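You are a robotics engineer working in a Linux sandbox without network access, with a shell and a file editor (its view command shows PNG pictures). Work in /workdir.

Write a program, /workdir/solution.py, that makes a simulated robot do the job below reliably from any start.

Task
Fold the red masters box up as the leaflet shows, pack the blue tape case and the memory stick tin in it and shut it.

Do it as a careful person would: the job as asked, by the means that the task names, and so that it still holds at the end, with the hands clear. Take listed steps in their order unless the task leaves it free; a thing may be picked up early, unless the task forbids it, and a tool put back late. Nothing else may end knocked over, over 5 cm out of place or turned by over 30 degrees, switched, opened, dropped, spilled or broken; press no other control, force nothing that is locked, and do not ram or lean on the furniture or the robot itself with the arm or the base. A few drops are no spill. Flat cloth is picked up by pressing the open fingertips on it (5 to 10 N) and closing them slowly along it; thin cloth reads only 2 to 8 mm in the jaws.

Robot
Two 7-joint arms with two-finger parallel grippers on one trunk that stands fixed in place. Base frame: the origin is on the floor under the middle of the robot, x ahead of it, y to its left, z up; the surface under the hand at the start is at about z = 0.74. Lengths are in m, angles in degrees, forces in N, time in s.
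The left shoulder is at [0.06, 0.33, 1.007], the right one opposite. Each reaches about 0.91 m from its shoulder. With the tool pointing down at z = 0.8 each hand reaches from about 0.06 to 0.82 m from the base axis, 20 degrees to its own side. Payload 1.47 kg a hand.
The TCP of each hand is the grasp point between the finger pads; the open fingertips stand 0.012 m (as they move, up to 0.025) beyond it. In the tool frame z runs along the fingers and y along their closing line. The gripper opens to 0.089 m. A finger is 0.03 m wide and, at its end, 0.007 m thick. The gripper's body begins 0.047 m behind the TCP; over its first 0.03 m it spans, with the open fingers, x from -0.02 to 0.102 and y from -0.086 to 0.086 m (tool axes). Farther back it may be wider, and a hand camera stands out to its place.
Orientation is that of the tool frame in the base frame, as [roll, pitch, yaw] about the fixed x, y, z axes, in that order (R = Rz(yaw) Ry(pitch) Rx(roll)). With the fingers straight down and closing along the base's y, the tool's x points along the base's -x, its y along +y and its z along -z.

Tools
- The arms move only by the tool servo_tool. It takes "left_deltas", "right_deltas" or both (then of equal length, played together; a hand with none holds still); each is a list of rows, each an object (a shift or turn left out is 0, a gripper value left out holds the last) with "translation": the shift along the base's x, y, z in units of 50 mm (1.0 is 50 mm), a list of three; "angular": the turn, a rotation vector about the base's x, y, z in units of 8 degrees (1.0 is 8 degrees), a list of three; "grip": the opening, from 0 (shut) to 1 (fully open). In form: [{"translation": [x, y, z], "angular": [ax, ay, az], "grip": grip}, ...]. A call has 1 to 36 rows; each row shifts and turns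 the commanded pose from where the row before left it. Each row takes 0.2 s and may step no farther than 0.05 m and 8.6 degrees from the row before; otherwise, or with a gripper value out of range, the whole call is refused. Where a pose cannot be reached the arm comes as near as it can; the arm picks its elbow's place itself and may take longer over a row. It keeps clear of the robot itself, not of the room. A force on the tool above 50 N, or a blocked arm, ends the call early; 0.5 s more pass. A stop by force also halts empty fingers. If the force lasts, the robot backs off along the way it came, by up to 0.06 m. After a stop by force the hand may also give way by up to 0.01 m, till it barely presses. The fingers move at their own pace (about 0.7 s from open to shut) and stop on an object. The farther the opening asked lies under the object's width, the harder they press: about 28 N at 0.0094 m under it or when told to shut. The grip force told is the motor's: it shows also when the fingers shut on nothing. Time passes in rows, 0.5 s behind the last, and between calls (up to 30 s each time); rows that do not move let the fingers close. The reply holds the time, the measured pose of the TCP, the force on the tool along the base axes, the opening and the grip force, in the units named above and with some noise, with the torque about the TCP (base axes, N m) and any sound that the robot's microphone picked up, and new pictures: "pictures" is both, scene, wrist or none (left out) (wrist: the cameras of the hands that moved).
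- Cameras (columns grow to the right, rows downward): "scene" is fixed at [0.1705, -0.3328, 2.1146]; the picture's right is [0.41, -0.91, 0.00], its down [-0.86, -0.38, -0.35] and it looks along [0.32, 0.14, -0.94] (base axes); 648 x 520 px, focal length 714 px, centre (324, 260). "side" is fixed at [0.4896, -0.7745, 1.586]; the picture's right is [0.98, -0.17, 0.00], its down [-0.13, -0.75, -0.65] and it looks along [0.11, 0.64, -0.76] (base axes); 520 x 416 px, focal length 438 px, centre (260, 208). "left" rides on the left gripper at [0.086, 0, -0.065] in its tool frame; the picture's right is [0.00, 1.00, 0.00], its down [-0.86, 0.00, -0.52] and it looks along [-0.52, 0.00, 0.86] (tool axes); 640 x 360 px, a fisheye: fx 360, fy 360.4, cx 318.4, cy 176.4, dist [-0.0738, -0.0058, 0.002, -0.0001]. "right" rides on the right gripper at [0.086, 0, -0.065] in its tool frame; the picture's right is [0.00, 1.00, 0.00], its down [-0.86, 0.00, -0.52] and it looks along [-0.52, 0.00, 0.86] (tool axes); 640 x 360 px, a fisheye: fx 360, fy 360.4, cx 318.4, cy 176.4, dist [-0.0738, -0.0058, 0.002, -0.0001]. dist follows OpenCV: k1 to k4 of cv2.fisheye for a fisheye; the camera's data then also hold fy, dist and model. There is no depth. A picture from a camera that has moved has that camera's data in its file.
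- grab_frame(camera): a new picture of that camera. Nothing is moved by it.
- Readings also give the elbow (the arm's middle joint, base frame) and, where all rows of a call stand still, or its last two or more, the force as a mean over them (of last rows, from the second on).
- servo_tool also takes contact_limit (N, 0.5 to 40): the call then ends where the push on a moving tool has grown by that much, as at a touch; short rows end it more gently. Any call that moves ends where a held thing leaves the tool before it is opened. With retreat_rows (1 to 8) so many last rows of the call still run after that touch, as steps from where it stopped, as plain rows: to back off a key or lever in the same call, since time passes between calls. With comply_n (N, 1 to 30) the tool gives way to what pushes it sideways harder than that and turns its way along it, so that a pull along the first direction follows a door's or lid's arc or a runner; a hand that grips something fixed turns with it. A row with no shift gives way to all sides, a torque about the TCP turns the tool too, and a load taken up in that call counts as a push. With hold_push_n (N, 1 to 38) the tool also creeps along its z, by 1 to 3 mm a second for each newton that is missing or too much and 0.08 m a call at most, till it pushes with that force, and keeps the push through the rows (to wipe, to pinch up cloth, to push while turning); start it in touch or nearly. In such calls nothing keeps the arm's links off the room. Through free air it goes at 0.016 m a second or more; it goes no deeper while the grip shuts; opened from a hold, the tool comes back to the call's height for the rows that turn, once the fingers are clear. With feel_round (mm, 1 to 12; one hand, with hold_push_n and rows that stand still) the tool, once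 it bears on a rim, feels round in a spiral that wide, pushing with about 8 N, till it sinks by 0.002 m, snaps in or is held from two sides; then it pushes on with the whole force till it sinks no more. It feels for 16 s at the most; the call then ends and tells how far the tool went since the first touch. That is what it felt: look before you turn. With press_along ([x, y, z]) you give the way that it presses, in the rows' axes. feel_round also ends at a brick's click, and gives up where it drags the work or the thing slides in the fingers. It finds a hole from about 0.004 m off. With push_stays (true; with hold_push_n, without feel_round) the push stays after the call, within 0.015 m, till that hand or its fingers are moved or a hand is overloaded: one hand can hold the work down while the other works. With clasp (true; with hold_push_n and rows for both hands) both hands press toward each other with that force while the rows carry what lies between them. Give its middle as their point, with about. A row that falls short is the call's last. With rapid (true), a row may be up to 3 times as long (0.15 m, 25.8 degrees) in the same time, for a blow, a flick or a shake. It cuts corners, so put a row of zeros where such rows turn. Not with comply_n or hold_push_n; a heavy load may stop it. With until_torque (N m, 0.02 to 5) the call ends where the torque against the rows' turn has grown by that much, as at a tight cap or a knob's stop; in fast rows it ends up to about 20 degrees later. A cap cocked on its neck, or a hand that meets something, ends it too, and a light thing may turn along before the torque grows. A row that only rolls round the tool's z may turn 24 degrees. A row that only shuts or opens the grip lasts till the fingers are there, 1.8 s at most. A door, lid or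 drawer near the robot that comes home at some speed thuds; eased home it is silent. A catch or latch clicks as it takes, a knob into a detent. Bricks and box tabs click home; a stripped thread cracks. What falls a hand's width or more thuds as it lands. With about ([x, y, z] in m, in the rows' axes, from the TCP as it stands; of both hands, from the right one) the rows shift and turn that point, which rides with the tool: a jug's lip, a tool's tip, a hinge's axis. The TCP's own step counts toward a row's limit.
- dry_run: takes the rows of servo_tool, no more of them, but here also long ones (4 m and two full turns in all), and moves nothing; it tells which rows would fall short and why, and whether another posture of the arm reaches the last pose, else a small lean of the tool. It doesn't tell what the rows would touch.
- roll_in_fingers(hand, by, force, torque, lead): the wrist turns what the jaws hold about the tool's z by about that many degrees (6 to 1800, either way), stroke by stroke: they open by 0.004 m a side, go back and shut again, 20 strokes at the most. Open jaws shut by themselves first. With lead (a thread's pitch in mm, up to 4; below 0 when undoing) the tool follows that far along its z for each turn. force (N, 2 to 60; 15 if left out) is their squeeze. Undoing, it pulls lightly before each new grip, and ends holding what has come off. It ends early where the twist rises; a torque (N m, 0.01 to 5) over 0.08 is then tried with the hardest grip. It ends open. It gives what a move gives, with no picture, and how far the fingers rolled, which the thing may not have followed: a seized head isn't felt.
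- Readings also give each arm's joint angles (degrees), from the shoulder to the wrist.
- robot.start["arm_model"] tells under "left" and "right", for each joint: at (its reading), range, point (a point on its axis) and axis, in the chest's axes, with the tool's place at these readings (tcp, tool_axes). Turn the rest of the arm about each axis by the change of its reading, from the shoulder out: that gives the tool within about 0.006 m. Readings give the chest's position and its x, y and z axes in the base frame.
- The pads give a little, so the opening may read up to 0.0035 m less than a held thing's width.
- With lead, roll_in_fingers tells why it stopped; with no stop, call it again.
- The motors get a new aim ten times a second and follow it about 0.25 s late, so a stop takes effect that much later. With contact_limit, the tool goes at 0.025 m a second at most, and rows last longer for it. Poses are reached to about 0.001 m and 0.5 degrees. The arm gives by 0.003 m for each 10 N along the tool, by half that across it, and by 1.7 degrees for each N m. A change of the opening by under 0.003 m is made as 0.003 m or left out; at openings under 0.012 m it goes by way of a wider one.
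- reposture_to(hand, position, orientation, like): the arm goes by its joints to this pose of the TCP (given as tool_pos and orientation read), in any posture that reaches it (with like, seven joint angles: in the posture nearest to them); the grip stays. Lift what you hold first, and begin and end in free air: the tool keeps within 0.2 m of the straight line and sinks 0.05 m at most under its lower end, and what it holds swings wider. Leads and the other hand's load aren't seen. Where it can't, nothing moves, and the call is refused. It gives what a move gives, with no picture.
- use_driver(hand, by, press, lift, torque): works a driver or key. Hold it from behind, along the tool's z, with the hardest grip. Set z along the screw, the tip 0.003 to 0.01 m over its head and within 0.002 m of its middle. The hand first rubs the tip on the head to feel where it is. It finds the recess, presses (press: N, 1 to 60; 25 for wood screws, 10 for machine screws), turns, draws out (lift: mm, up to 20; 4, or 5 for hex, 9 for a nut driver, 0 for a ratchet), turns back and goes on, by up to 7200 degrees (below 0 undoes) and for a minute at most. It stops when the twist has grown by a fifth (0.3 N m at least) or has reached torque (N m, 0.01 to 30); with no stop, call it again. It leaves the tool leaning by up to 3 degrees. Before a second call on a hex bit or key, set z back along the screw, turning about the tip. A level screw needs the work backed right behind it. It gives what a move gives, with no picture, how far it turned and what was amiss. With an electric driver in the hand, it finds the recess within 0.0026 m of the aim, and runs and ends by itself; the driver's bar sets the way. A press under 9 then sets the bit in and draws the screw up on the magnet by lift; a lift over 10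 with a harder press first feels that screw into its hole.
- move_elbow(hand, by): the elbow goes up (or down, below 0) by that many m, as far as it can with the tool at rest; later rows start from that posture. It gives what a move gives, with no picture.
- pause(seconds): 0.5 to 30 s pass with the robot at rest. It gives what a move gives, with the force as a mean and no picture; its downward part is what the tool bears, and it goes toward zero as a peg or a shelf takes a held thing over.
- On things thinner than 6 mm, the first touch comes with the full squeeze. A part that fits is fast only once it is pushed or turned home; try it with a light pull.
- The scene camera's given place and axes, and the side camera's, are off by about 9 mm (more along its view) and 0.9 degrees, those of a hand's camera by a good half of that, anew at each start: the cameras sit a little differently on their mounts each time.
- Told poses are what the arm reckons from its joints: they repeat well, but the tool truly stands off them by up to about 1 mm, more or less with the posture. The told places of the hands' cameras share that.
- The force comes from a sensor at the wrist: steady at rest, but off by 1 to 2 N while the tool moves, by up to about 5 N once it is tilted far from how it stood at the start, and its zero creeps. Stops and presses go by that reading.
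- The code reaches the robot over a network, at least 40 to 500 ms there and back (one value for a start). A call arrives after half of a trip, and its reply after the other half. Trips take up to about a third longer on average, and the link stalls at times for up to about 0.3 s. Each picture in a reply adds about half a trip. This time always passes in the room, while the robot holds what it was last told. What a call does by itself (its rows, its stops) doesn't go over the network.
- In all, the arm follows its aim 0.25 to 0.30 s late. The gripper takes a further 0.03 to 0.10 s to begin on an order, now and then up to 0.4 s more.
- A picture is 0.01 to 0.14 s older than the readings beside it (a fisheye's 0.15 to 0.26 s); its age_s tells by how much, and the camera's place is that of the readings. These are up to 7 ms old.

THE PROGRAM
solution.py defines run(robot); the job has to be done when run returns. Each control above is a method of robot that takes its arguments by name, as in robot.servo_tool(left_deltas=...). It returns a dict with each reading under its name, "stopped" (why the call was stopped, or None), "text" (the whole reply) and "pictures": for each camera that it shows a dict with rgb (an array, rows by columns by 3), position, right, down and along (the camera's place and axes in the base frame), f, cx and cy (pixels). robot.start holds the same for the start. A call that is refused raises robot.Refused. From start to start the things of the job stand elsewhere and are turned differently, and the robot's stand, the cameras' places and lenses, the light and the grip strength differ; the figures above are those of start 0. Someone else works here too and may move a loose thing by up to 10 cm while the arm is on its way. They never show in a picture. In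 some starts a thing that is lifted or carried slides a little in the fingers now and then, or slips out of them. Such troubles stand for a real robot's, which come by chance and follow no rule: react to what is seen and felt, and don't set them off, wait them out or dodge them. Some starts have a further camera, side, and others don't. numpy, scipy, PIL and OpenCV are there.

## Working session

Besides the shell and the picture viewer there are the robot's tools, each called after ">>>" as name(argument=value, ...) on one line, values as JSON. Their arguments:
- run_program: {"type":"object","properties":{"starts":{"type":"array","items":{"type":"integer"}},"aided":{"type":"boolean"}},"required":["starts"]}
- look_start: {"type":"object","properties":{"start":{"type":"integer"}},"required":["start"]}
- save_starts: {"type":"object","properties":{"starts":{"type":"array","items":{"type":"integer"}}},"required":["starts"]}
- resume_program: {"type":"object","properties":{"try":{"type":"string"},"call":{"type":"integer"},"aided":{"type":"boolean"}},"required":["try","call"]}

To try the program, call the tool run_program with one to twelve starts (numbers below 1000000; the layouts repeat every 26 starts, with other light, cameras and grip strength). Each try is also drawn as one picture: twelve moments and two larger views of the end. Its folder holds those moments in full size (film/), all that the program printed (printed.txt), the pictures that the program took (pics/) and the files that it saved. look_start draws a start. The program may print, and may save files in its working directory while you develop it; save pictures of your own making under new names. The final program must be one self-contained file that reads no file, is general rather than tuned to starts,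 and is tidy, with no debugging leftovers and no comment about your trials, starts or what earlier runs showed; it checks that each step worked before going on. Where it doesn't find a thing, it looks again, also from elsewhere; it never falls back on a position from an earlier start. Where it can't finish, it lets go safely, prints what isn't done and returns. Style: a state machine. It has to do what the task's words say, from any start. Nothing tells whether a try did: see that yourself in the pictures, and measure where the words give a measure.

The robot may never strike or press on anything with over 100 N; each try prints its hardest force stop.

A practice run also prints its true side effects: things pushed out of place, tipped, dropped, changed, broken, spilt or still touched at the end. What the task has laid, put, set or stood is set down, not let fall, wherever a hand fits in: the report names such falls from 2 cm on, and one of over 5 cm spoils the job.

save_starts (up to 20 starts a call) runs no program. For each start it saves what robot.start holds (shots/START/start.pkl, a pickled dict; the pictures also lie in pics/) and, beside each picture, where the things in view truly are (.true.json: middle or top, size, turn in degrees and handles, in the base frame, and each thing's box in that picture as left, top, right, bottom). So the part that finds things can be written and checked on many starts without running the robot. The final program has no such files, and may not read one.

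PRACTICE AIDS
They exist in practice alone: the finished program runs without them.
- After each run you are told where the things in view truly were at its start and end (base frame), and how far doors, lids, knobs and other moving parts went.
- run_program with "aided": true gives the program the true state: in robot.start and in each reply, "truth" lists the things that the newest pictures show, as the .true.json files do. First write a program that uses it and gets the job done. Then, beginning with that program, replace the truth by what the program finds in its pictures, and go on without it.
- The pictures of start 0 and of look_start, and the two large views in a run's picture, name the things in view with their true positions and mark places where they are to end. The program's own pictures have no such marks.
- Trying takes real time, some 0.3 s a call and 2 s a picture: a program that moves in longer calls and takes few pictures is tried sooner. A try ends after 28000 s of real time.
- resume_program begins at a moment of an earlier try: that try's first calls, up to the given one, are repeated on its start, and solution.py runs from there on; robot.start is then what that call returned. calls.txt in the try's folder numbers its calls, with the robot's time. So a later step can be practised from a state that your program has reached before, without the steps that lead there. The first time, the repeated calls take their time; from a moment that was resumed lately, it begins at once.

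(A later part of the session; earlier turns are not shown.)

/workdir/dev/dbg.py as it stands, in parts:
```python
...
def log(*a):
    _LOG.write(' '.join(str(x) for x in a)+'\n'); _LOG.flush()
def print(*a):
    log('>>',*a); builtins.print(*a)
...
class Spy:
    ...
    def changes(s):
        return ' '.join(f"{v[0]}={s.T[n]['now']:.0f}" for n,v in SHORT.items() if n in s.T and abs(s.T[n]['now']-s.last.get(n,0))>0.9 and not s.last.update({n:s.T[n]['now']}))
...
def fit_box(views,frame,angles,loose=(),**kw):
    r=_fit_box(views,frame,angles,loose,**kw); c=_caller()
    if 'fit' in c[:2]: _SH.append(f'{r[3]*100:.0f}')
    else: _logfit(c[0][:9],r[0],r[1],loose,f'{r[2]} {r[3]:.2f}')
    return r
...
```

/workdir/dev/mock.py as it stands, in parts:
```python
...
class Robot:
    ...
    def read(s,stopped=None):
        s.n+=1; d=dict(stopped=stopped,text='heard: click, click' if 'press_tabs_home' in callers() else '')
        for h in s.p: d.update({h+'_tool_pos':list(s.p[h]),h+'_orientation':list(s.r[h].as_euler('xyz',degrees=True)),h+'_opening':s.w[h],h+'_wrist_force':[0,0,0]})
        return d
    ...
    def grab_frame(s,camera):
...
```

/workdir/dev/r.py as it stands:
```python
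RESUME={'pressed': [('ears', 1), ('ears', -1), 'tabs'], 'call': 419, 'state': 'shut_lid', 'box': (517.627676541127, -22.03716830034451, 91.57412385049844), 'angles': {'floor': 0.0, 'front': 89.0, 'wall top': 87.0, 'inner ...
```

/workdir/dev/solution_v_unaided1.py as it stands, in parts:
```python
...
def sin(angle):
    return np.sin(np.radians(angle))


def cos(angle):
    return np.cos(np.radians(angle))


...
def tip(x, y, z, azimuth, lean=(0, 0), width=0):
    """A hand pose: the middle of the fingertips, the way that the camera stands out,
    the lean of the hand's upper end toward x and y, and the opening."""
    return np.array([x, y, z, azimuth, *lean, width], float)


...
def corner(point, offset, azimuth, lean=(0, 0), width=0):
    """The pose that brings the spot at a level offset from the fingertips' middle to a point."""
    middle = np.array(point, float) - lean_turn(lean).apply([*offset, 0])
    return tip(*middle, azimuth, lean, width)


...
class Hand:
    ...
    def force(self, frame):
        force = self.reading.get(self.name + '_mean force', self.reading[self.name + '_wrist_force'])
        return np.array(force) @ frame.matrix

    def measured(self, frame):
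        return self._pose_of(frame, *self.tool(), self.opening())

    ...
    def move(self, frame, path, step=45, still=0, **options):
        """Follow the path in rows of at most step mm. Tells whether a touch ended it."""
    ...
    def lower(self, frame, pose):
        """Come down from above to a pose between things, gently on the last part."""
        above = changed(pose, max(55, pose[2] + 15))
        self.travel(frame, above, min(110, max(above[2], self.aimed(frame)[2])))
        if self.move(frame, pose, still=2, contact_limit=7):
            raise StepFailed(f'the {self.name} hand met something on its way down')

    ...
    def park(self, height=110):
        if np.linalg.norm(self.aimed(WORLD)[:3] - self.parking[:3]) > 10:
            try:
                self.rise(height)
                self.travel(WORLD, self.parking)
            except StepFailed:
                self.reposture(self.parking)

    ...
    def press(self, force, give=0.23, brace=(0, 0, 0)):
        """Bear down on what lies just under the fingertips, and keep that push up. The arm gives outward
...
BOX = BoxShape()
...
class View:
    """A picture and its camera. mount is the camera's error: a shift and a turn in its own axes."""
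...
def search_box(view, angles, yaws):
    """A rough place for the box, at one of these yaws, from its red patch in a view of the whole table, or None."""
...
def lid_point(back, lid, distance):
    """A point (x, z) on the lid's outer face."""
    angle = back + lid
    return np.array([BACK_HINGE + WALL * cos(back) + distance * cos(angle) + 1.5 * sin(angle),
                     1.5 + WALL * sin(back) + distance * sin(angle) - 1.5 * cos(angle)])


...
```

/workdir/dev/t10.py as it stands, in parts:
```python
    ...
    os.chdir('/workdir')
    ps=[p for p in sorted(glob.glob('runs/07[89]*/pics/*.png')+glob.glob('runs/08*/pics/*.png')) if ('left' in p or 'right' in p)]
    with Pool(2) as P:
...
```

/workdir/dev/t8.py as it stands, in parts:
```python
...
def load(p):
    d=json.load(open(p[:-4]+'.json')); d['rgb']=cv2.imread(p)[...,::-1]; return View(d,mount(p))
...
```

View /workdir/runs/089_start106/film.png

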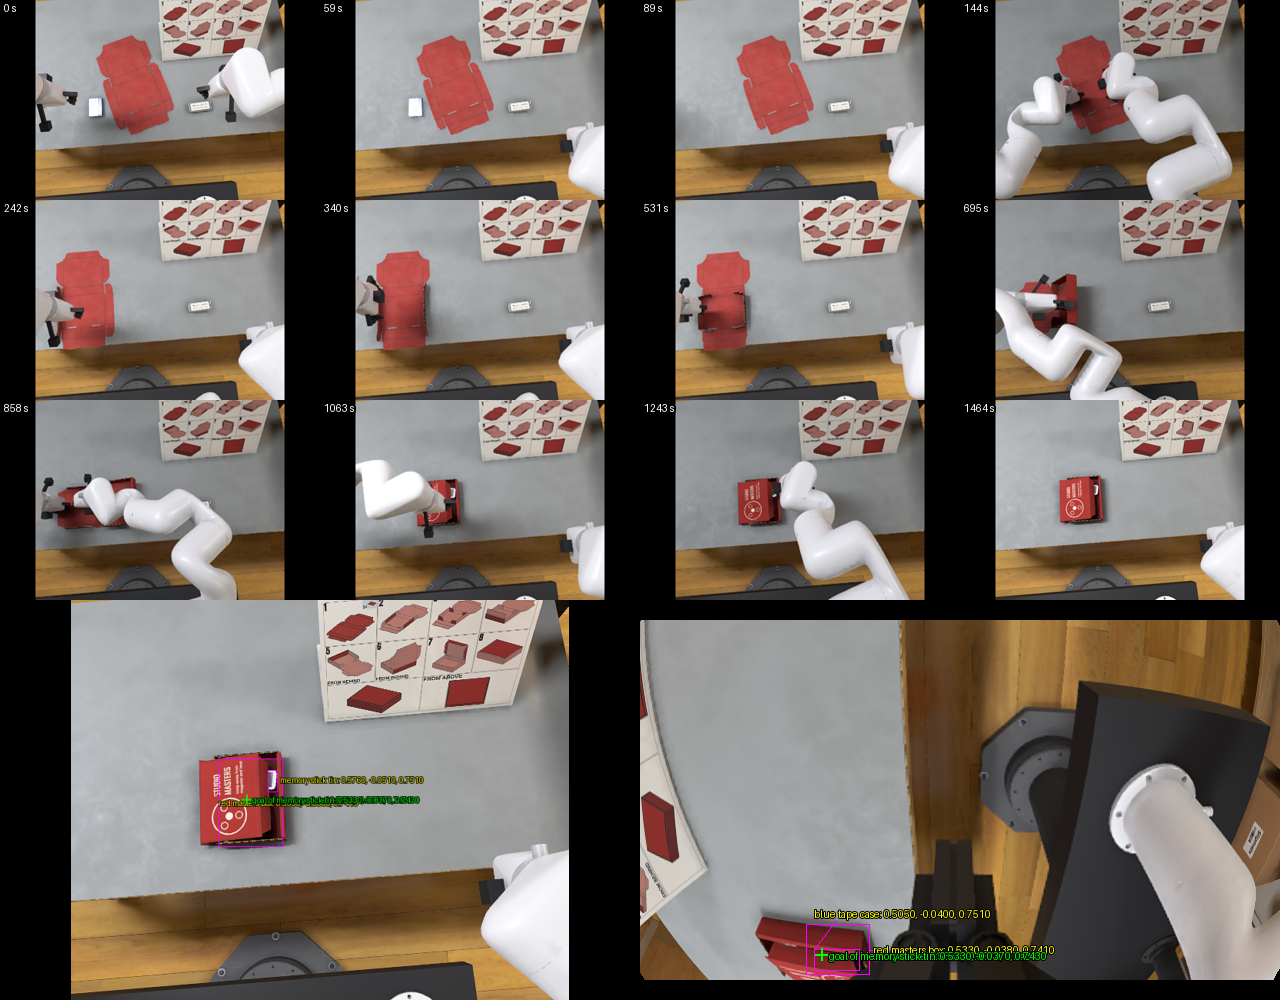

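```bash
cd /workdir; ls runs/089_start106 runs/089_start106/film; ls runs/089_start106/pics | tr '\n' ' '; head -5 runs/089_start106/calls.txt
```

```text
runs/089_start106:
calls.txt
film
film.png
pics
printed.txt
solution.py

runs/089_start106/film:
00_0s.png
01_59s.png
02_89s.png
03_144s.png
04_242s.png
05_340s.png
06_531s.png
07_695s.png
08_858s.png
09_1063s.png
10_1243s.png
11_1464s.png
000_left.json 000_left.png 000_right.json 000_right.png 000_scene.json 000_scene.png 000_side.json 000_side.png 007_scene.json 007_scene.png 009_right.json 009_right.png 013_right.json 013_right.png 019_left.json 019_left.png 023_left.json 023_left.png 025_left.json 025_left.png 030_scene.json 030_scene.png 033_left.json 033_left.png 036_left.json 036_left.png 048_left.json 048_left.png 052_scene.json 052_scene.png 055_right.json 055_right.png 059_right.json 059_right.png 067_left.json 067_left.png 106_right.json 106_right.png 112_left.json 112_left.png 121_left.json 121_left.png 128_right.json 128_right.png 165_left.json 165_left.png 167_left.json 167_left.png 171_left.json 171_left.png 176_right.json 176_right.png 199_left.json 199_left.png 202_left.json 202_left.png 208_right.json 208_right.png 211_right.json 211_right.png 216_left.json 216_left.png 239_right.json 239_right.png 242_right.json 242_right.png 247_left.json 247_left.png 255_left.json 255_left.png 261_right.json 261_right.png 274_right.json 274_right.png 308_left.json 308_left.png 312_right.json 312_right.png 321_right.json 321_right.png 329_right.json 329_right.png 331_right.json 331_right.png 333_right.json 333_right.png 339_left.json 339_left.png 421_right.json 421_right.png 424_right.json 424_right.png 426_right.json 426_right.png 430_left.json 430_left.png 432_left.json 432_left.png 443_right.json 443_right.png 445_right.json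 445_right.png 448_right.json 448_right.png 450_right.json 450_right.png 452_right.json 452_right.png 461_right.json 461_right.png 463_right.json 463_right.png 465_right.json 465_right.png 493_right.json 493_right.png 499_left.json 499_left.png 529_right.json 529_right.png 534_left.json 534_left.png 564_right.json 564_right.png 569_left.json 569_left.png 598_right.json 598_right.png 604_left.json 604_left.png 634_right.json 634_right.png 639_left.json 639_left.png 1 5.5 s reposture_to
2 6.7 s servo_tool
3 12.2 s reposture_to
4 13.4 s servo_tool
5 13.5 s grab_frame
```

```bash
cd /workdir && cat > dev/mont.py <<'EOF'
import sys, cv2, numpy as np, glob
def mont(files,out,cols=3,scale=1.0,gamma=1.0):
    ims=[]
    for f in files:
        im=cv2.imread(f); 
        im=(255*(im/255.)**gamma).astype(np.uint8)
        im=cv2.resize(im,(int(640*scale),int(360*scale)))
        cv2.putText(im,f.split('/')[-3][-8:]+' '+f.split('/')[-1],(5,18),0,0.55,(0,255,255),2)
        ims.append(im)
    while len(ims)%cols: ims.append(np.zeros_like(ims[0]))
    cv2.imwrite(out,np.vstack([np.hstack(ims[i:i+cols]) for i in range(0,len(ims),cols)]))
if __name__=='__main__':
    run=sys.argv[1]
    mont([glob.glob(f'runs/{run}/pics/{int(n):03d}_*.png')[0] for n in sys.argv[2:]],'/tmp/m.png',gamma=0.7)
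EOF
python3 dev/mont.py 089_start106 239 242 255 261 274 308 312 321 329 331 333 339
```

```text
(no output)
```

View /tmp/m.png

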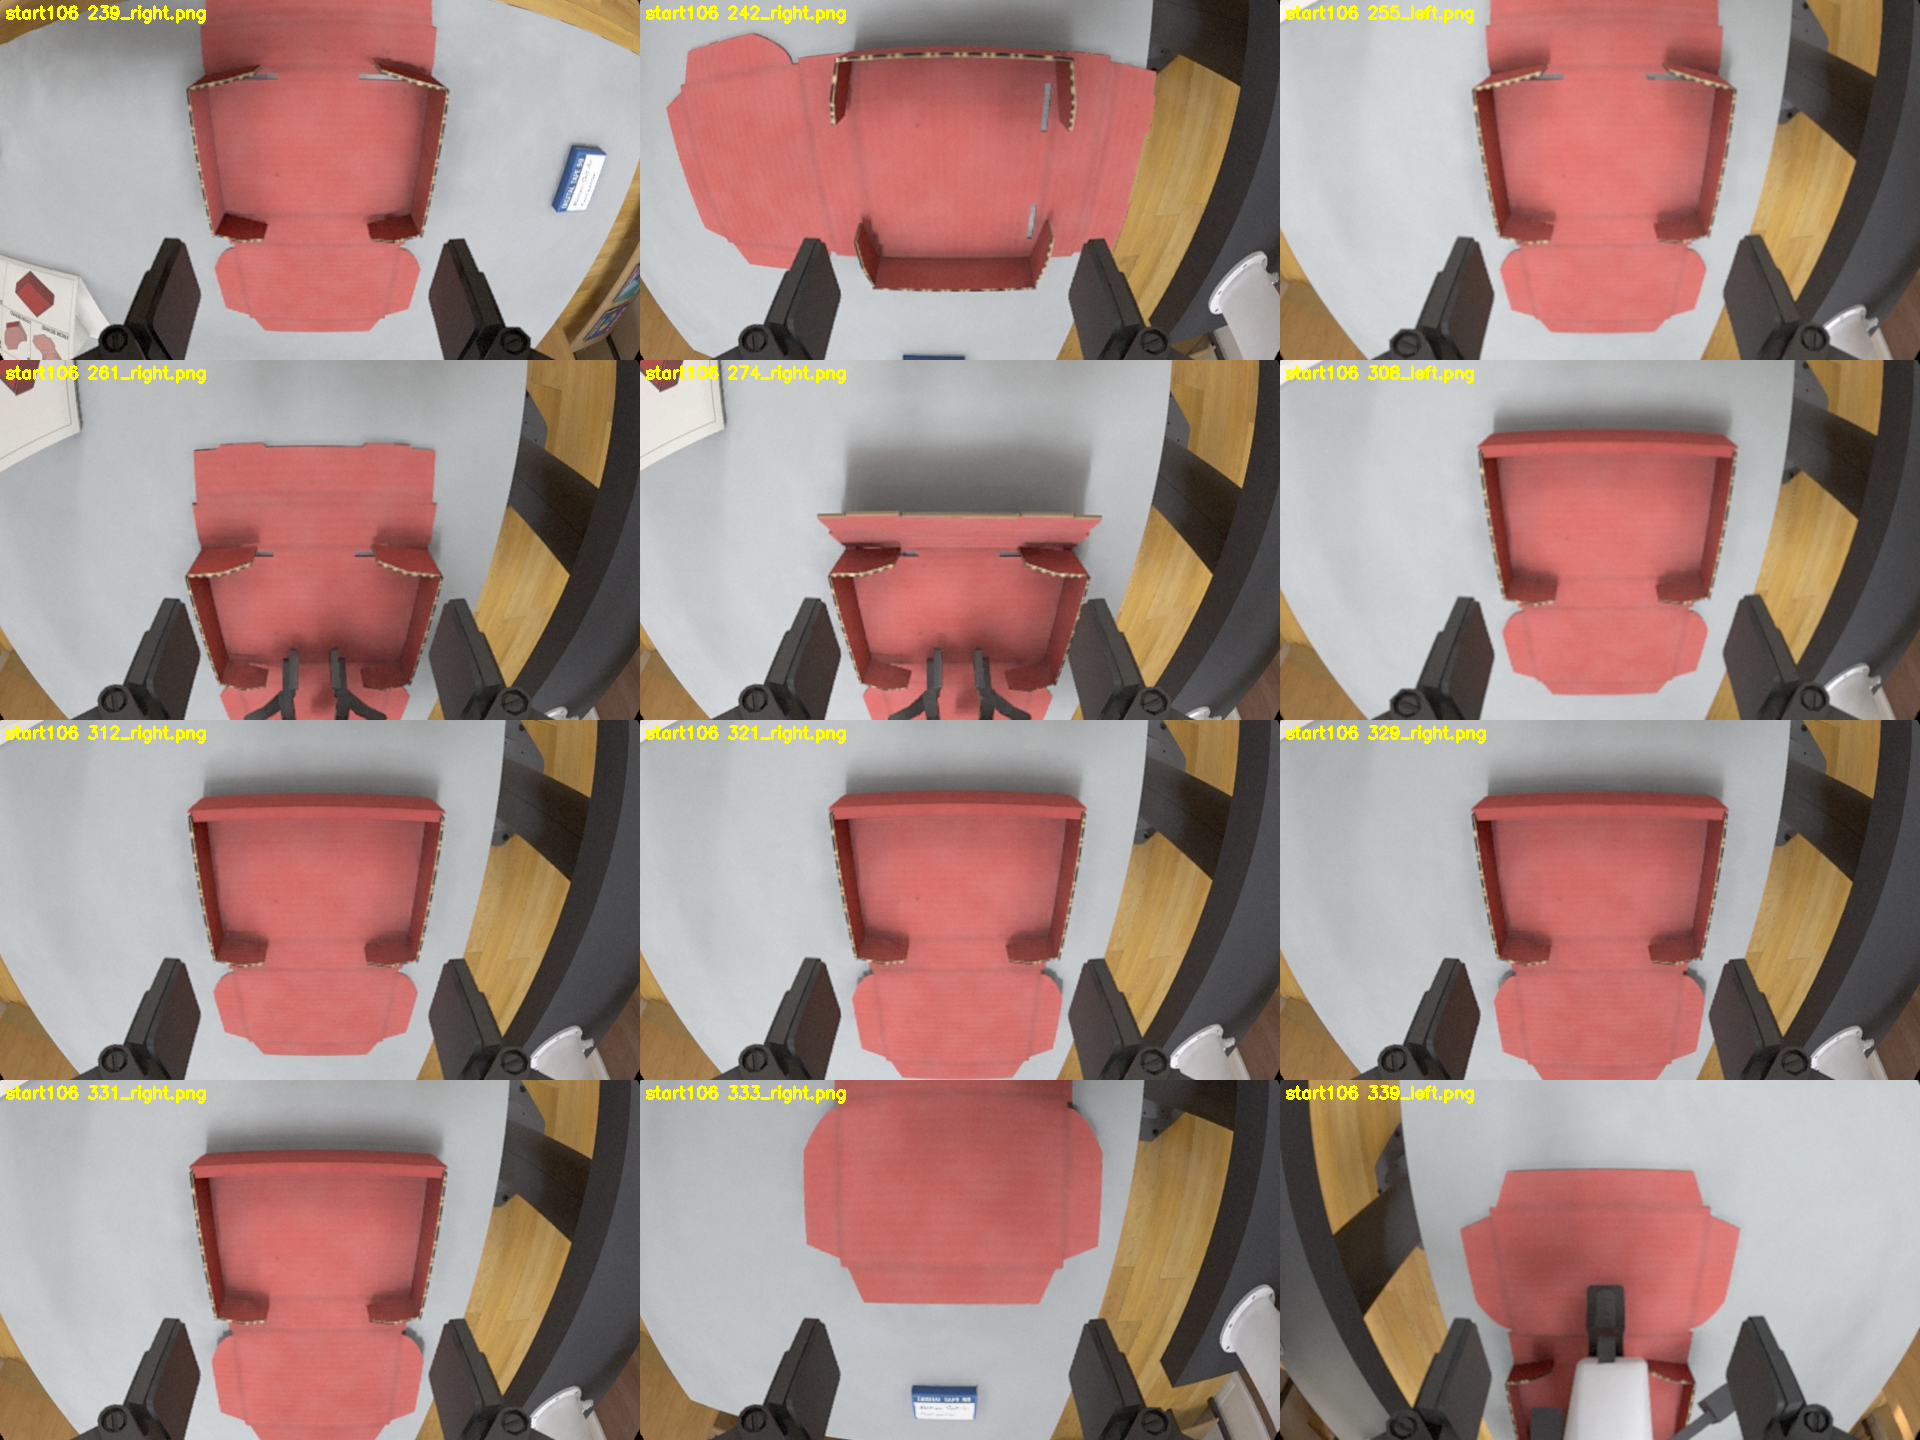

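```bash
cd /workdir && python3 dev/mont.py 089_start106 421 426 443 461 465 493 499 529 534; sed -n 463,500p runs/089_start106/calls.txt | tr '\n' ';'
```

```text
463 1111.1 s servo_tool;464 1112.2 s servo_tool;465 1115.8 s servo_tool;466 1117.4 s servo_tool;467 1118.8 s servo_tool;468 1119.7 s servo_tool;469 1121.1 s servo_tool;470 1124.9 s servo_tool;471 1126.5 s servo_tool;472 1129.7 s servo_tool;473 1133.0 s servo_tool;474 1133.1 s grab_frame;475 1134.6 s servo_tool;476 1138.0 s servo_tool;477 1145.8 s servo_tool;478 1146.8 s servo_tool;479 1146.8 s grab_frame;480 1148.1 s servo_tool;481 1155.9 s servo_tool;482 1156.8 s servo_tool;483 1160.6 s servo_tool;484 1162.2 s servo_tool;485 1165.2 s servo_tool;486 1168.6 s servo_tool;487 1170.2 s servo_tool;488 1173.0 s servo_tool;489 1177.3 s servo_tool;490 1180.3 s servo_tool;491 1181.7 s servo_tool;492 1185.5 s servo_tool;493 1186.7 s servo_tool;494 1187.9 s servo_tool;495 1190.8 s servo_tool;496 1192.4 s servo_tool;497 1193.6 s servo_tool;498 1197.2 s servo_tool;499 1198.8 s servo_tool;500 1200.2 s servo_tool;
```

View /tmp/m.png

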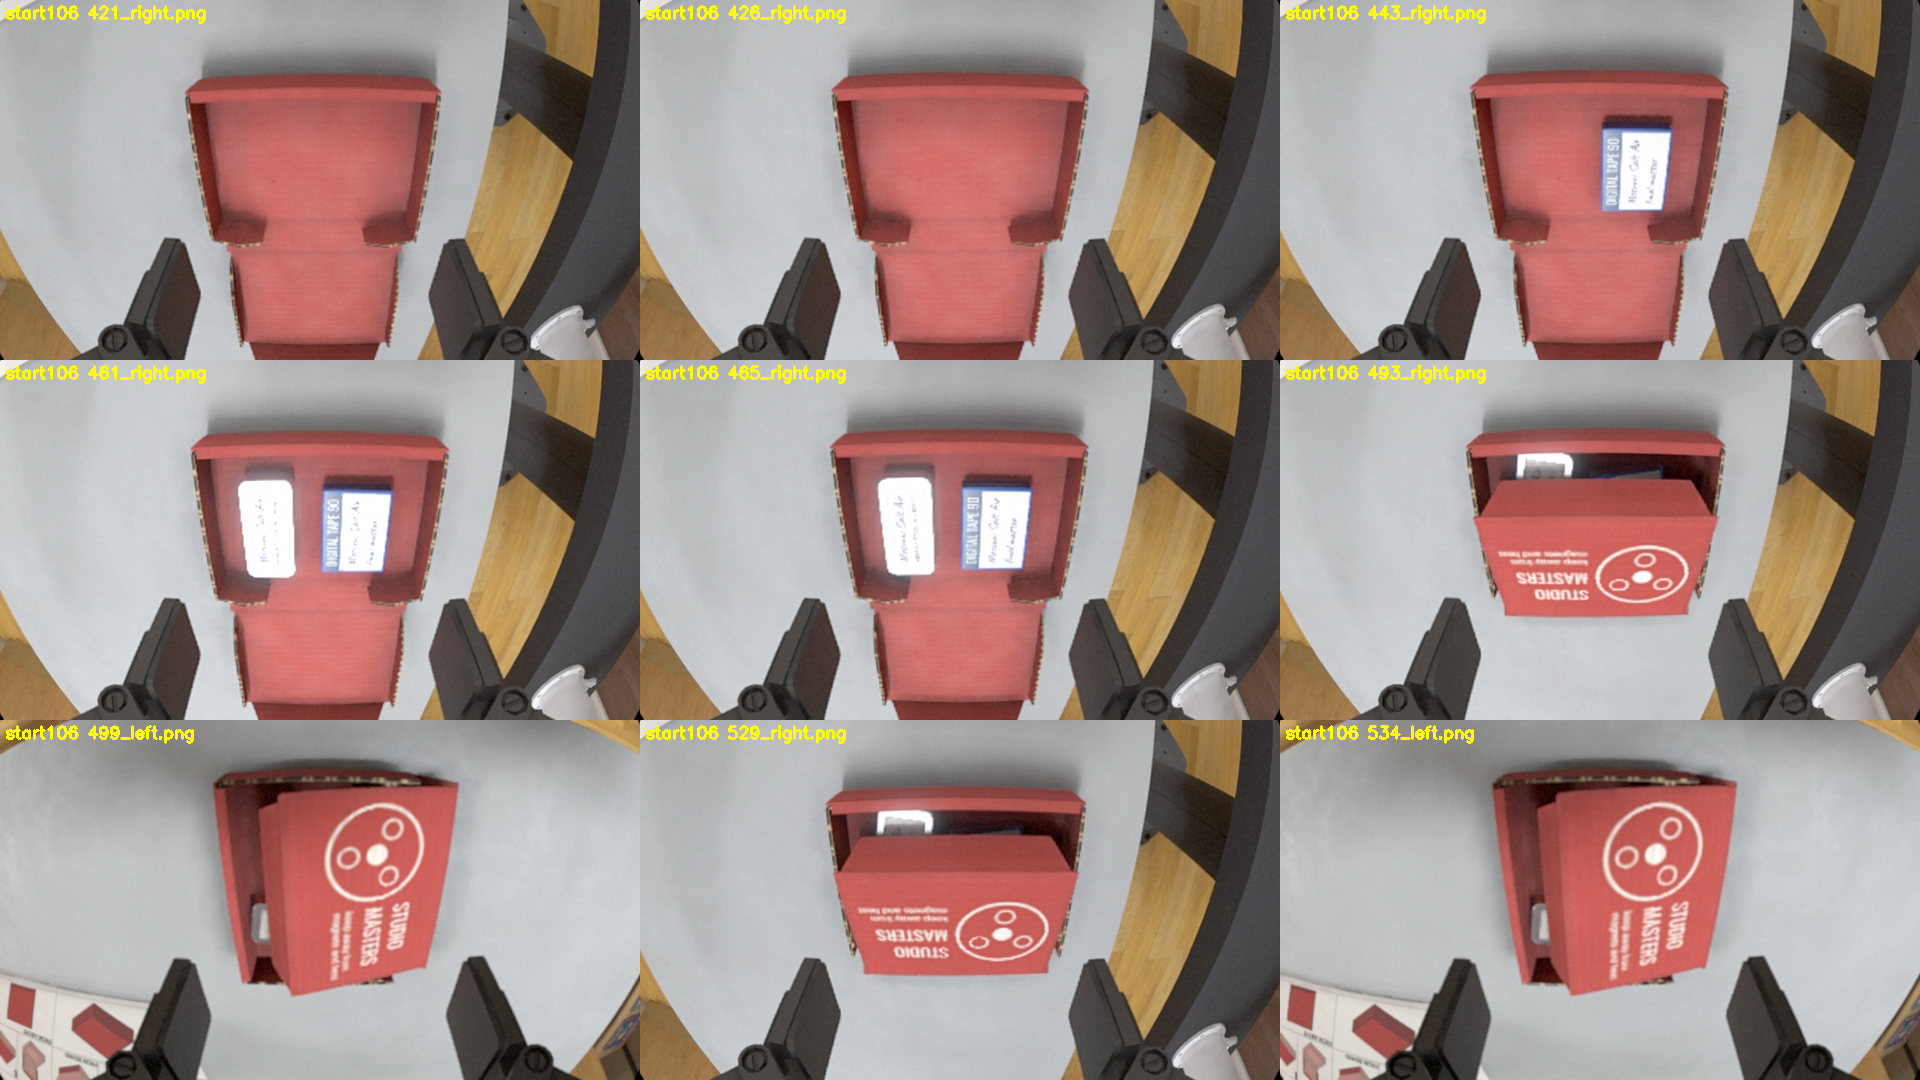

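```bash
cd /workdir && cat R X S dev/dbg.py dev/c.py; grep -n grab runs/089_start106/calls.txt | tail -22 | tr '\n' ';'; echo; grep -n grab runs/089_start104/calls.txt | tail -22 | tr '\n' ';'; ls runs/089_start104/pics | tail -44 | grep png | tr '\n' ' '
```

```text
#!/usr/bin/env python3
# ./R run_prefix state : build solution.py to resume at that state of that run; prints the call number
import sys,glob,os
d=glob.glob(f'/workdir/runs/{sys.argv[1]}*')[0]; S=eval(open(d+'/saved.txt').read())[sys.argv[2]]
open('/workdir/dev/r.py','w').write('RESUME='+repr(S)+'\n'); os.system('/workdir/B dev/dbg.py dev/c.py dev/r.py'); print(os.path.basename(d),'call',S['call'], 'calls.txt has',len(open(d+'/calls.txt').readlines()))
#!/usr/bin/env python3
# ./X run_prefix state call file : experiment exp(job) from that call, with the job's knowledge as saved at that state
import sys,glob,os
d=glob.glob(f'/workdir/runs/{sys.argv[1]}*')[0]; S=eval(open(d+'/saved.txt').read())[sys.argv[2]]; S['call']=int(sys.argv[3])
open('/workdir/dev/r.py','w').write('RESUME='+repr(S)+'\n'); os.system(f'/workdir/B dev/dbg.py dev/r.py {sys.argv[4]}')
#!/bin/bash
# ./S run [pattern] : short summary of each start of a batch
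for d in $(ls -d /workdir/runs/$1_* | sort -V); do echo "== $(basename $d)"; grep -E "${2:-^>>|STOP|Trace|Error|END|calls|[2-9]\] call|  ! .*(reach|clear|thud)}" $d/log.txt | cut -c1-${3:-170}; done


# ======== debug layer
import pickle, traceback, sys as _sys, builtins
_LOG=open('log.txt','w'); _TR=open('trace.txt','w')
np.set_printoptions(suppress=True,precision=1,linewidth=200)
def log(*a):
    _LOG.write(' '.join(str(x) for x in a)+'\n'); _LOG.flush()
def print(*a):
    log('>>',*a); builtins.print(*a)
SHORT={'left side':('LS',('side',1)),'right side':('RS',('side',-1)),'left front ear':('LF',('ear',1,-1)),'right front ear':('RF',('ear',-1,-1)),'left back ear':('LB',('ear',1,1)),'right back ear':('RB',('ear',-1,1)),'front wall':('FW','front'),'wall top':('WT','wall top'),'inner wall':('IW','inner'),'back wall':('BW','back'),'lid':('LID','lid'),'left lid wing':('LW',('wing',1)),'right lid wing':('RW',('wing',-1)),'lid flap':('FL','flap')}
KEY={v[1]:(v[0],k) for k,v in SHORT.items()}
class Spy:
    def __init__(s,robot):
        s._r=robot; s.T={}; s.last={}; s.n=0; s.t=0; s.Refused=robot.Refused; s.start=robot.start; s._see(robot.start)
    def _see(s,r):
        s.t=r.get('time',s.t) or s.t
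        for t in r.get('truth') or []: s.T[t['name'].replace('red masters box ','')]=t
    def __getattr__(s,k):
        f=getattr(s._r,k)
        def g(**kw):
            r=f(**kw); s.n+=1; s._see(r)
            if 'left_tool_pos' in r:
                c=[n for n in _caller() if n not in ('g','_servo','_follow','move','_tmove','fly','travel','_tpress')]
                _TR.write(f"{s.n} {s.t:.0f} {k[:5]} {'L' if 'left_deltas' in kw else 'R' if 'right_deltas' in kw else '-'} {c[1][:12]}/{c[0][:10]} "+' '.join(f"{h[0].upper()}{to_mm(r[h+'_tool_pos'])} F{np.array(r.get(h+'_mean force',r[h+'_wrist_force']))} w{r[h+'_opening']*1000:.1f}" for h in ('left','right'))+f" J{[[int(j) for j in r[h+'_joint angles']] for h in ('left','right')]}\n"); _TR.flush()
            if r.get('stopped') and 'as was asked' not in r['stopped'] and 'held thing left' not in r['stopped']: log('   STOP',s.n,r['stopped'][:160])
            for l in r['text'].split('\n'):
                if any(w in l for w in ('out of reach','heard','clear of')): log('   !',s.n,l[:160])
            return r
        return g
    def changes(s):
        return ' '.join(f"{v[0]}={s.T[n]['now']:.0f}" for n,v in SHORT.items() if n in s.T and abs(s.T[n]['now']-s.last.get(n,0))>0.9 and not s.last.update({n:s.T[n]['now']}))
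    def frame(s):
        b=s.T.get('red masters box')
        return b and Frame(b['centre'][0]*1000,b['centre'][1]*1000,wrap(b['yaw']+90))
SAVED={}; VISITS={}; MAXV=9; RESUME=None; TRACE=set(); PEEK=set(); STOP_AFTER=None; AFTER=set(); KEEP=[]
def _caller():
    f=_sys._getframe(2); names=[]
    while f: names.append(f.f_code.co_name); f=f.f_back
    return names
_move=Hand.move
def _tmove(self,frame,path,**kw):
    r=_move(self,frame,path,**kw); c=_caller()
    if c[0] in TRACE|PEEK:
        if c[0] in PEEK and SPY.T: SPY.grab_frame(camera=self.name)
        log('    ',c[0][:6],SPY.n,'aim',np.atleast_2d(path)[-1][:3],'at',self.measured(frame)[:3],f'w{self.opening():.1f}','F',self.force(frame),'touch' if r else '',SPY.changes())
    return r
Hand.move=_tmove
_press=Hand.press
def _tpress(self,*a,**k):
    _press(self,*a,**k); c=_caller()
    if c[0] in TRACE|PEEK:
        if c[0] in PEEK and SPY.T: SPY.grab_frame(camera=self.name)
        log('     press',SPY.n,'at',self.measured(_sys._getframe(1).f_locals.get('box',WORLD))[:3],'F',self.force(WORLD),SPY.changes())
Hand.press=_tpress
_fit_box=fit_box; _SH=[]
def _logfit(who,frame,angles,names,extra):
    F=SPY.frame()
    e=f'err {F.to_local(frame.origin)[:2]} {wrap(frame.yaw-F.yaw):.1f}' if F else f'at {frame.x:.0f},{frame.y:.0f},{frame.yaw:.1f}'
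    log('  fit',who,SPY.n,e,extra,*[f"{KEY[k][0] if k in KEY else k}~{angles[k]:.0f}" for k in names],'|',SPY.changes())
def fit_box(views,frame,angles,loose=(),**kw):
    r=_fit_box(views,frame,angles,loose,**kw); c=_caller()
    if 'fit' in c[:2]: _SH.append(f'{r[3]*100:.0f}')
    else: _logfit(c[0][:9],r[0],r[1],loose,f'{r[2]} {r[3]:.2f}')
    return r
_jfit=Job.fit
def _tfit(self,view,loose=(),stages=(),*a,**kw):
    _SH.clear(); c=_caller()
    KEEP.append(dict(n=SPY.n,lens={**view.lens,'rgb':cv2.imencode('.png',np.asarray(view.lens['rgb'],np.uint8))[1]},mount=view.mount.copy(),frame=(self.box.x,self.box.y,self.box.yaw),angles=dict(self.angles),loose=loose,stages=stages,truth=dict(SPY.T),who=c[:4]))
    try: _jfit(self,view,loose,stages,*a,**kw)
    finally: _logfit(c[0][:7],self.box,self.angles,list(dict.fromkeys([*loose,*[k for o in stages for k in o[0] if k[0]!='ear']])),'/'.join(_SH))
Job.fit=_tfit
_find=Job.find_item
def _tfind(self,item):
    h=_find(self,item); t=[t for n,t in SPY.T.items() if item.name in n]
    log('  item',item.name,SPY.n,f'{item.frame.x:.0f},{item.frame.y:.0f},{item.frame.yaw:.0f}',*[f"true {to_mm(t['centre'])} {t['yaw']:.0f} tilt {t['tilt']}" for t in t]); return h
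Job.find_item=_tfind
def _wrap_after(name):
    f=globals()[name]
    def g(hand,*a,**k):
        r=f(hand,*a,**k)
        if SPY.T and name in AFTER: SPY.grab_frame(camera='scene'); log('  after',name,SPY.n,SPY.changes())
        return r
    globals()[name]=g
for _n in ('lift_edge','overfold','fold_ear','square_side','raise_front','crease_wall_top','roll_inner_wall','press_tabs_home','crease_back_wall','raise_lid','tuck_lid'): _wrap_after(_n)
def _wrap_state(name):
    f=getattr(Job,name)
    def g(self):
        key=name+(str(VISITS[name]) if VISITS.get(name) else ''); VISITS[name]=VISITS.get(name,0)+1
        log(f'[{key}] call {SPY.n} t={SPY.t:.0f}')
        if VISITS[name]>MAXV: raise SystemError('stop')
        fr=lambda f:f and (float(f.x),float(f.y),float(f.yaw))
        SAVED[key]=dict(pressed=list(self.pressed),call=SPY.n,state=name,box=fr(self.box),angles={k:float(v) for k,v in self.angles.items()},mounts={k:v.tolist() for k,v in self.mounts.items()},tape=fr(self.tape.frame),tin=fr(self.tin.frame),cams=self.fixed_cameras)
        open('saved.txt','w').write(repr(SAVED))
        r=f(self)
        if name==STOP_AFTER and r: raise SystemError('stop')
        return r
    setattr(Job,name,g)
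for _n in STATES: _wrap_state(_n)
_run=run
def run(robot):
    global SPY
    global STATES
    SPY=Spy(robot)
    if RESUME:
        SPY.n=RESUME['call']; STATES=STATES[STATES.index(RESUME['state']):]
        robot.start.setdefault('pictures',{})
        _init=Job.__init__
        def init(self,r):
            _init(self,r); fr=lambda f:f and Frame(*f)
            self.box=fr(RESUME['box']); self.angles.update(RESUME['angles']); self.pressed=set(RESUME.get('pressed') or []); self.mounts={k:np.array(v) for k,v in RESUME['mounts'].items()}
            self.tape.frame=fr(RESUME['tape']); self.tin.frame=fr(RESUME['tin']); self.fixed_cameras=RESUME['cams']
        Job.__init__=init
        if 'left_tool_pos' not in robot.start: SPY.start={**robot.start,**SPY.pause(seconds=0.5)}
    try:
        if 'exp' in globals():
            job=Job(SPY); SPY.grab_frame(camera='scene'); log(SPY.changes()); exp(job)
        else: _run(SPY)
    except SystemError: pass
    except Exception: log(traceback.format_exc())
    if SPY.T: SPY.grab_frame(camera='scene'); log('END',' '.join(f"{v[0]}={SPY.T[n]['now']:.0f}" for n,v in SHORT.items() if n in SPY.T))
    log('calls',SPY.n,'t',SPY.t)
    pickle.dump(KEEP,open('fits.pkl','wb'))

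def peek(h,box,tag=''):
    SPY.grab_frame(camera=h.name); log('  ',tag,SPY.n,'at',h.measured(box)[:3],f'w{h.opening():.1f}','F',h.force(box),SPY.changes())
AFTER={'overfold','raise_front','crease_wall_top','roll_inner_wall','press_tabs_home','raise_lid','tuck_lid'}; PEEK={'lower_lid'}; TRACE={'lift_edge','tuck_lid','roll_inner_wall'}; MAXV=6

_stray=stray_red
def stray_red(*a):
    r=_stray(*a); log('  stray',round(r,3)); return r
373:373 905.6 s grab_frame;375:375 908.8 s grab_frame;379:379 916.1 s grab_frame;381:381 921.6 s grab_frame;392:392 949.1 s grab_frame;394:394 951.0 s grab_frame;396:396 954.2 s grab_frame;398:398 957.1 s grab_frame;400:400 960.9 s grab_frame;409:409 978.6 s grab_frame;411:411 980.6 s grab_frame;413:413 984.7 s grab_frame;440:440 1050.6 s grab_frame;445:445 1064.3 s grab_frame;474:474 1133.1 s grab_frame;479:479 1146.8 s grab_frame;508:508 1215.9 s grab_frame;513:513 1229.8 s grab_frame;541:541 1298.3 s grab_frame;546:546 1313.0 s grab_frame;575:575 1383.8 s grab_frame;580:580 1398.2 s grab_frame;
449:449 1102.7 s grab_frame;451:451 1104.8 s grab_frame;453:453 1108.2 s grab_frame;455:455 1111.4 s grab_frame;457:457 1116.1 s grab_frame;466:466 1134.4 s grab_frame;468:468 1136.6 s grab_frame;470:470 1141.6 s grab_frame;495:495 1207.8 s grab_frame;500:500 1222.0 s grab_frame;528:528 1293.0 s grab_frame;533:533 1307.2 s grab_frame;561:561 1379.4 s grab_frame;564:564 1384.7 s grab_frame;566:566 1388.4 s grab_frame;571:571 1402.8 s grab_frame;600:600 1475.7 s grab_frame;605:605 1489.8 s grab_frame;634:634 1562.1 s grab_frame;637:637 1567.4 s grab_frame;639:639 1571.2 s grab_frame;644:644 1585.5 s grab_frame;502_right.png 504_right.png 506_right.png 508_right.png 510_right.png 520_right.png 522_right.png 524_right.png 550_right.png 555_left.png 584_right.png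 589_left.png 618_right.png 621_scene.png 623_right.png 628_left.png 658_right.png 663_left.png 693_right.png 696_scene.png 698_right.png 703_left.png 
```

```bash
cd /workdir && cat runs/089_start106/pics/465_right.json | head -c 700; echo; python3 -c "
S=eval(open('runs/087_start26/saved.txt').read()); print(S['shut_lid'])"; sed -n '/shut_lid/,$p' runs/087_start26/log.txt | cut -c1-190; sed -n 1,25p dev/t12.py
```

```text
{"position": [0.5209, -0.1574, 1.0067], "right": [-1.0, -0.0014, -0.0009], "down": [-0.0016, 0.8557, 0.5175], "along": [-0.0, 0.5175, -0.8557], "f": 360.0, "cx": 318.4, "cy": 176.4, "fy": 360.4, "dist": [-0.0738, -0.0058, 0.002, -0.0001], "model": "fisheye", "age_s": 0.228}
{'pressed': [('ears', -1), 'tabs', ('ears', 1)], 'call': 440, 'state': 'shut_lid', 'box': (514.763968479382, -21.317937974506258, 92.61350109390575), 'angles': {'floor': 0.0, 'front': 89.0, 'wall top': 87.0, 'inner': 92.0, 'back': 19.466122043972348, 'lid': 0.0, 'flap': 71.27232288047132, ('side', 1): 89.0, ('wing', 1): 89.25415380687338, ('ear', 1, 1): 83.0, ('ear', 1, -1): 83.0, ('side', -1): 89.0, ('wing', -1): 94.06633256507911, ('ear', -1, 1): 83.0, ('ear', -1, -1): 83.0}, 'mounts': {'left': [0.9953192615526288, 3.8531164128073883, -8.278197363300224, 0.17159513727578107, 0.6335787583215479, -1.0081339772774627], 'right': [1.4928659695121198, 1.249775328949287, -2.424391097521549, 0.043216039655522495, 0.44092852309740077, -0.08881636732202669], 'scene': [0.0, 0.0, 0.0, 0.0, 0.0, 0.0], 'side': [0.0, 0.0, 0.0, 0.0, 0.0, 0.0]}, 'tape': (480.54452120585944, -9.198133287830554, 94.0), 'tin': (555.1920650653924, -10.70114571261221, 93.5), 'cams': ['scene', 'side']}
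[shut_lid] call 440 t=1056
  fit measure 442 err [ 0.6 -0.7] 0.7 97/96/72/78/82/80 BW~21 LID~-2 | 
  after raise_lid 450 BW=91 LID=38
     tuck_l 451 aim [48.2  0.  85. ] at [48.7  0.7 85.2] w58.3 F [ 1.1 -0.6  1.1]  LB=90 RB=90 LID=42
     lower_ 455 aim [48.2  0.  44.8] at [48.1  0.6 44.6] w58.3 F [ 0.2 -0.6  1.8]  LID=71
     tuck_l 456 aim [-68.9   0.   43.4] at [-69.1  -0.1  43.2] w0.0 F [-2.5  0.3  2.4]  BW=90 LID=70 FL=109
     lower_ 458 aim [48.2  0.  34.9] at [48.2  0.3 38.7] w59.0 F [2.2 1.  6.8]  LB=89 RB=89 BW=85 LID=83 FL=108
     lower_ 460 aim [48.2  0.  32.3] at [47.9 -0.  37.4] w59.8 F [1.9 1.7 8.7]  LID=84 FL=107
     tuck_l 461 aim [-144.9    0.    78.4] at [-145.     1.    78.2] w0.0 F [-0.3 -0.3  2.6]  BW=87 LID=88 FL=89
     lower_ 463 aim [48.2  0.  25. ] at [47.9 -0.  26.7] w58.7 F [1.1 0.4 4.6]  LB=91 RB=91 LID=94 FL=86
     tuck_l 465 aim [58.2  0.  75. ] at [58.3  0.  74.2] w58.0 F [ 0.6 -0.5 -0.4]  LB=89 RB=89 LID=95 FL=84
  after tuck_lid 466 
[shut_lid1] call 466 t=1113
  fit measure 470 err [0.9 1.3] 0.8 53/51/49/67/67/77 BW~87 LID~94 | 
  fit shut_lid 475 err [-1.2  1.6] 1.0 125 0.93 | 
  stray 0.0
>> The box is folded, packed and shut.
END LS=90 RS=90 LF=90 RF=90 LB=89 RB=89 FW=89 WT=89 IW=90 BW=87 LID=95 LW=90 RW=94 FL=84
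calls 479 t 1145.2
from t9 import *
from multiprocessing import Pool
cv2.setNumThreads(1)
def job(run):
    o=[]
    for k in fits(run):
        if k['who'][0]=='shut_lid':
            v=vw(k); F,a=true(k); a0={**k['angles'],'back':87.5,'lid':94}
            f,_,c,s=fit_box([v],Frame(*k['frame']),a0)
            o.append(f"{s:.2f} {stray_red(v,f,a0):.3f}")
        if 0:
            v=vw(k); F,a=true(k)
            o.append(f"FW{a['front']:.0f}:"+'/'.join(f"{fit_box([v],Frame(*k['frame']),{**k['angles'],**st})[3]*100:.0f}" for st in FRONT_STAGES))
    return run,o
if __name__=='__main__':
    runs=[p.split('/')[-2] for p in sorted(glob.glob('/workdir/runs/08[0-4]*/fits.pkl')+glob.glob('/workdir/runs/07[89]*/fits.pkl'))]
    with Pool(2) as P:
        print(*[(r[0][:3]+r[0][9:],r[1]) for r in P.map(job,runs) if r[1]])
```

```bash
cd /workdir && cat > dev/mk.py <<'EOF'
#!/usr/bin/env python3
# dev/mk.py run call state [extra files] : rebuild the job's knowledge of an unaided run (late states), build a resume version
import sys,glob,os,json,cv2,numpy as np
src=''.join(open(f).read() for f in sorted(glob.glob('/workdir/src/*.py'))); exec(src)
def pic(f):
    p=json.load(open(f[:-4]+'.json')); p['rgb']=cv2.imread(f)[...,::-1]; return p
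def calib(d):
    fs=sorted(f for f in glob.glob(d+'/pics/*.png') if not os.path.basename(f).startswith('000'))
    mounts={n:np.zeros(6) for n in ('left','right','scene','side')}; V=lambda f:View(pic(f),mounts[f.split('_')[-1][:-4]])
    angles=dict.fromkeys(BOX.panels,0); v=V(fs[0]); b=fit_box([v],search_box(v,angles,range(-180,180,5)),angles)[0]
    views=[V(f) for f in fs[1:6]]; b=fit_box(views,b,angles,reaches=(40,20,10))[0]; r=fit_box(views,b,angles,calibrate=True)
    return mounts,r,V,fs
if __name__=='__main__':
    d=glob.glob(f'/workdir/runs/{sys.argv[1]}*')[0]; mounts,r,V,fs=calib(d); np.set_printoptions(precision=2,suppress=True)
    print(r[0].x,r[0].y,r[0].yaw,r[2:],mounts['left'],mounts['right'])
    A={'floor':0,'front':89,'wall top':87,'inner':92,'back':20,'lid':0,'flap':72}
    for s in (1,-1): A.update({('side',s):89,('wing',s):90,('ear',s,1):83,('ear',s,-1):83})
    S=dict(pressed=[('ears',-1),'tabs',('ears',1)],call=int(sys.argv[2]),state=sys.argv[3],box=(514.,-24.,90.),angles=A,mounts={k:v.tolist() for k,v in mounts.items()},tape=(480.,-12.,90.),tin=(556.,-12.,90.),cams=['scene'])
    open('/workdir/dev/r.py','w').write('RESUME='+repr(S)+'\n'); os.system('/workdir/B dev/dbg.py dev/c.py dev/r.py '+' '.join(sys.argv[4:]))
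EOF
cat > dev/e30.py <<'EOF'
MAXV=1
def raise_lid(pusher, holder, box, back, lid):
    def finger(point):
        return corner([point[0], 0, point[1]], (-15, 0), 0, (15, 0))
    log('back,lid',back,lid)
    under_edge = [lid_point(angle, lid, 134.4) - 25 * np.array([sin(15), cos(15)])
                  for angle in np.arange(back, 76 - lid, 5)]
    path = under_edge + [lid_point(89, angle, 110) for angle in (0, 10, 20, 30, 40)]
    pusher.park(190)
    holder.lower(box, tip(-75, 0, 47, 180, (-20, 0)))
    holder.press(15, give=0)
    pusher.lower(box, finger(path[0] + [20, -5]))
    for p in path:
        pusher.move(box, [finger(p)], step=10)
        SPY.grab_frame(camera='scene'); log('  ',p,'at',pusher.measured(box)[:3],'F',pusher.force(box),SPY.changes())
EOF
python3 dev/mk.py 089_start106 411 shut_lid dev/e30.py; python3 - <<'EOF'
import sys; sys.path.insert(0,'dev'); sys.argv=['x']
from mk import *
np.set_printoptions(precision=1,suppress=True)
for n in range(104,116):
    m,r,V,fs=calib(f'runs/089_start{n}'); print(n,f'{r[0].x:.1f} {r[0].y:.1f} {r[0].yaw:.1f}',r[2],f'{r[3]:.2f}',m['left'],m['right'])
EOF
```

```text
554.044542693625 -94.84271202266069 16.660783250084002 (1471, 0.9496449322143318) [-3.01  2.64 -8.14  0.14 -0.29  0.14] [ -3.72   1.61 -12.17   0.26   0.74   0.01]
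104 567.1 3.5 16.7 1527 0.99 [-2.4  3.  -6.7  0.3  0.5 -0.2] [-1.   3.2  2.2 -0.4  1.2 -0.4]
105 533.8 -55.1 -1.9 1611 0.99 [ 2.6 -1.7 -5.2  0.3  0.4 -1. ] [-1.   1.9  0.5  0.2  0.8 -0.7]
106 554.0 -94.8 16.7 1471 0.95 [-3.   2.6 -8.1  0.1 -0.3  0.1] [ -3.7   1.6 -12.2   0.3   0.7   0. ]
107 501.2 -102.8 -27.9 1602 0.99 [ 5.   1.9  2.3  0.3 -0.2  0.3] [ 1.6  1.3 -5.2  0.5 -0.6  0.1]
108 551.0 -75.2 15.1 1456 0.96 [ 4.8 -0.4 -1.9  0.3 -0.4 -0.4] [-7.3  1.1  2.9 -0.8  0.8 -0.2]
109 487.7 107.2 -36.5 1623 1.00 [-0.2  0.2 -4.5  0.1  0.2 -0.2] [ 0.6 -2.9 10.7 -0.   0.  -0. ]
110 516.2 14.3 13.2 1502 0.97 [-4.7 -3.   5.   0.1  0.4 -1. ] [-6.6 -1.   4.6  0.4  0.6 -0.2]
111 505.1 -21.9 -24.1 1593 0.98 [8.6 5.5 4.  0.2 0.1 0.5] [  5.3   4.2 -10.8   0.1  -0.3   0.5]
112 546.7 -0.5 23.6 1475 0.94 [ 7.2  0.9 -1.5  0.1  0.  -0.7] [ 1.8  2.8 -2.8  0.2  0.3  0.5]
113 531.9 -57.9 -4.7 1628 1.00 [-2.1  0.9  5.8 -0.4 -0.5  0.8] [ 3.4 -3.3  2.  -0.  -0.2 -0.2]
114 634.2 -97.7 -155.9 1541 0.99 [ -2.3   4.9 -14.1   0.5  -0.4   0.9] [ 0.4 -1.   0.4 -0.1 -0.3  0.3]
115 512.6 43.5 5.7 1556 1.00 [ 6.9  3.3 16.2 -0.6 -0.4  0.8] [ 1.4 -3.6 -0.9 -0.2 -0.   0.7]
```

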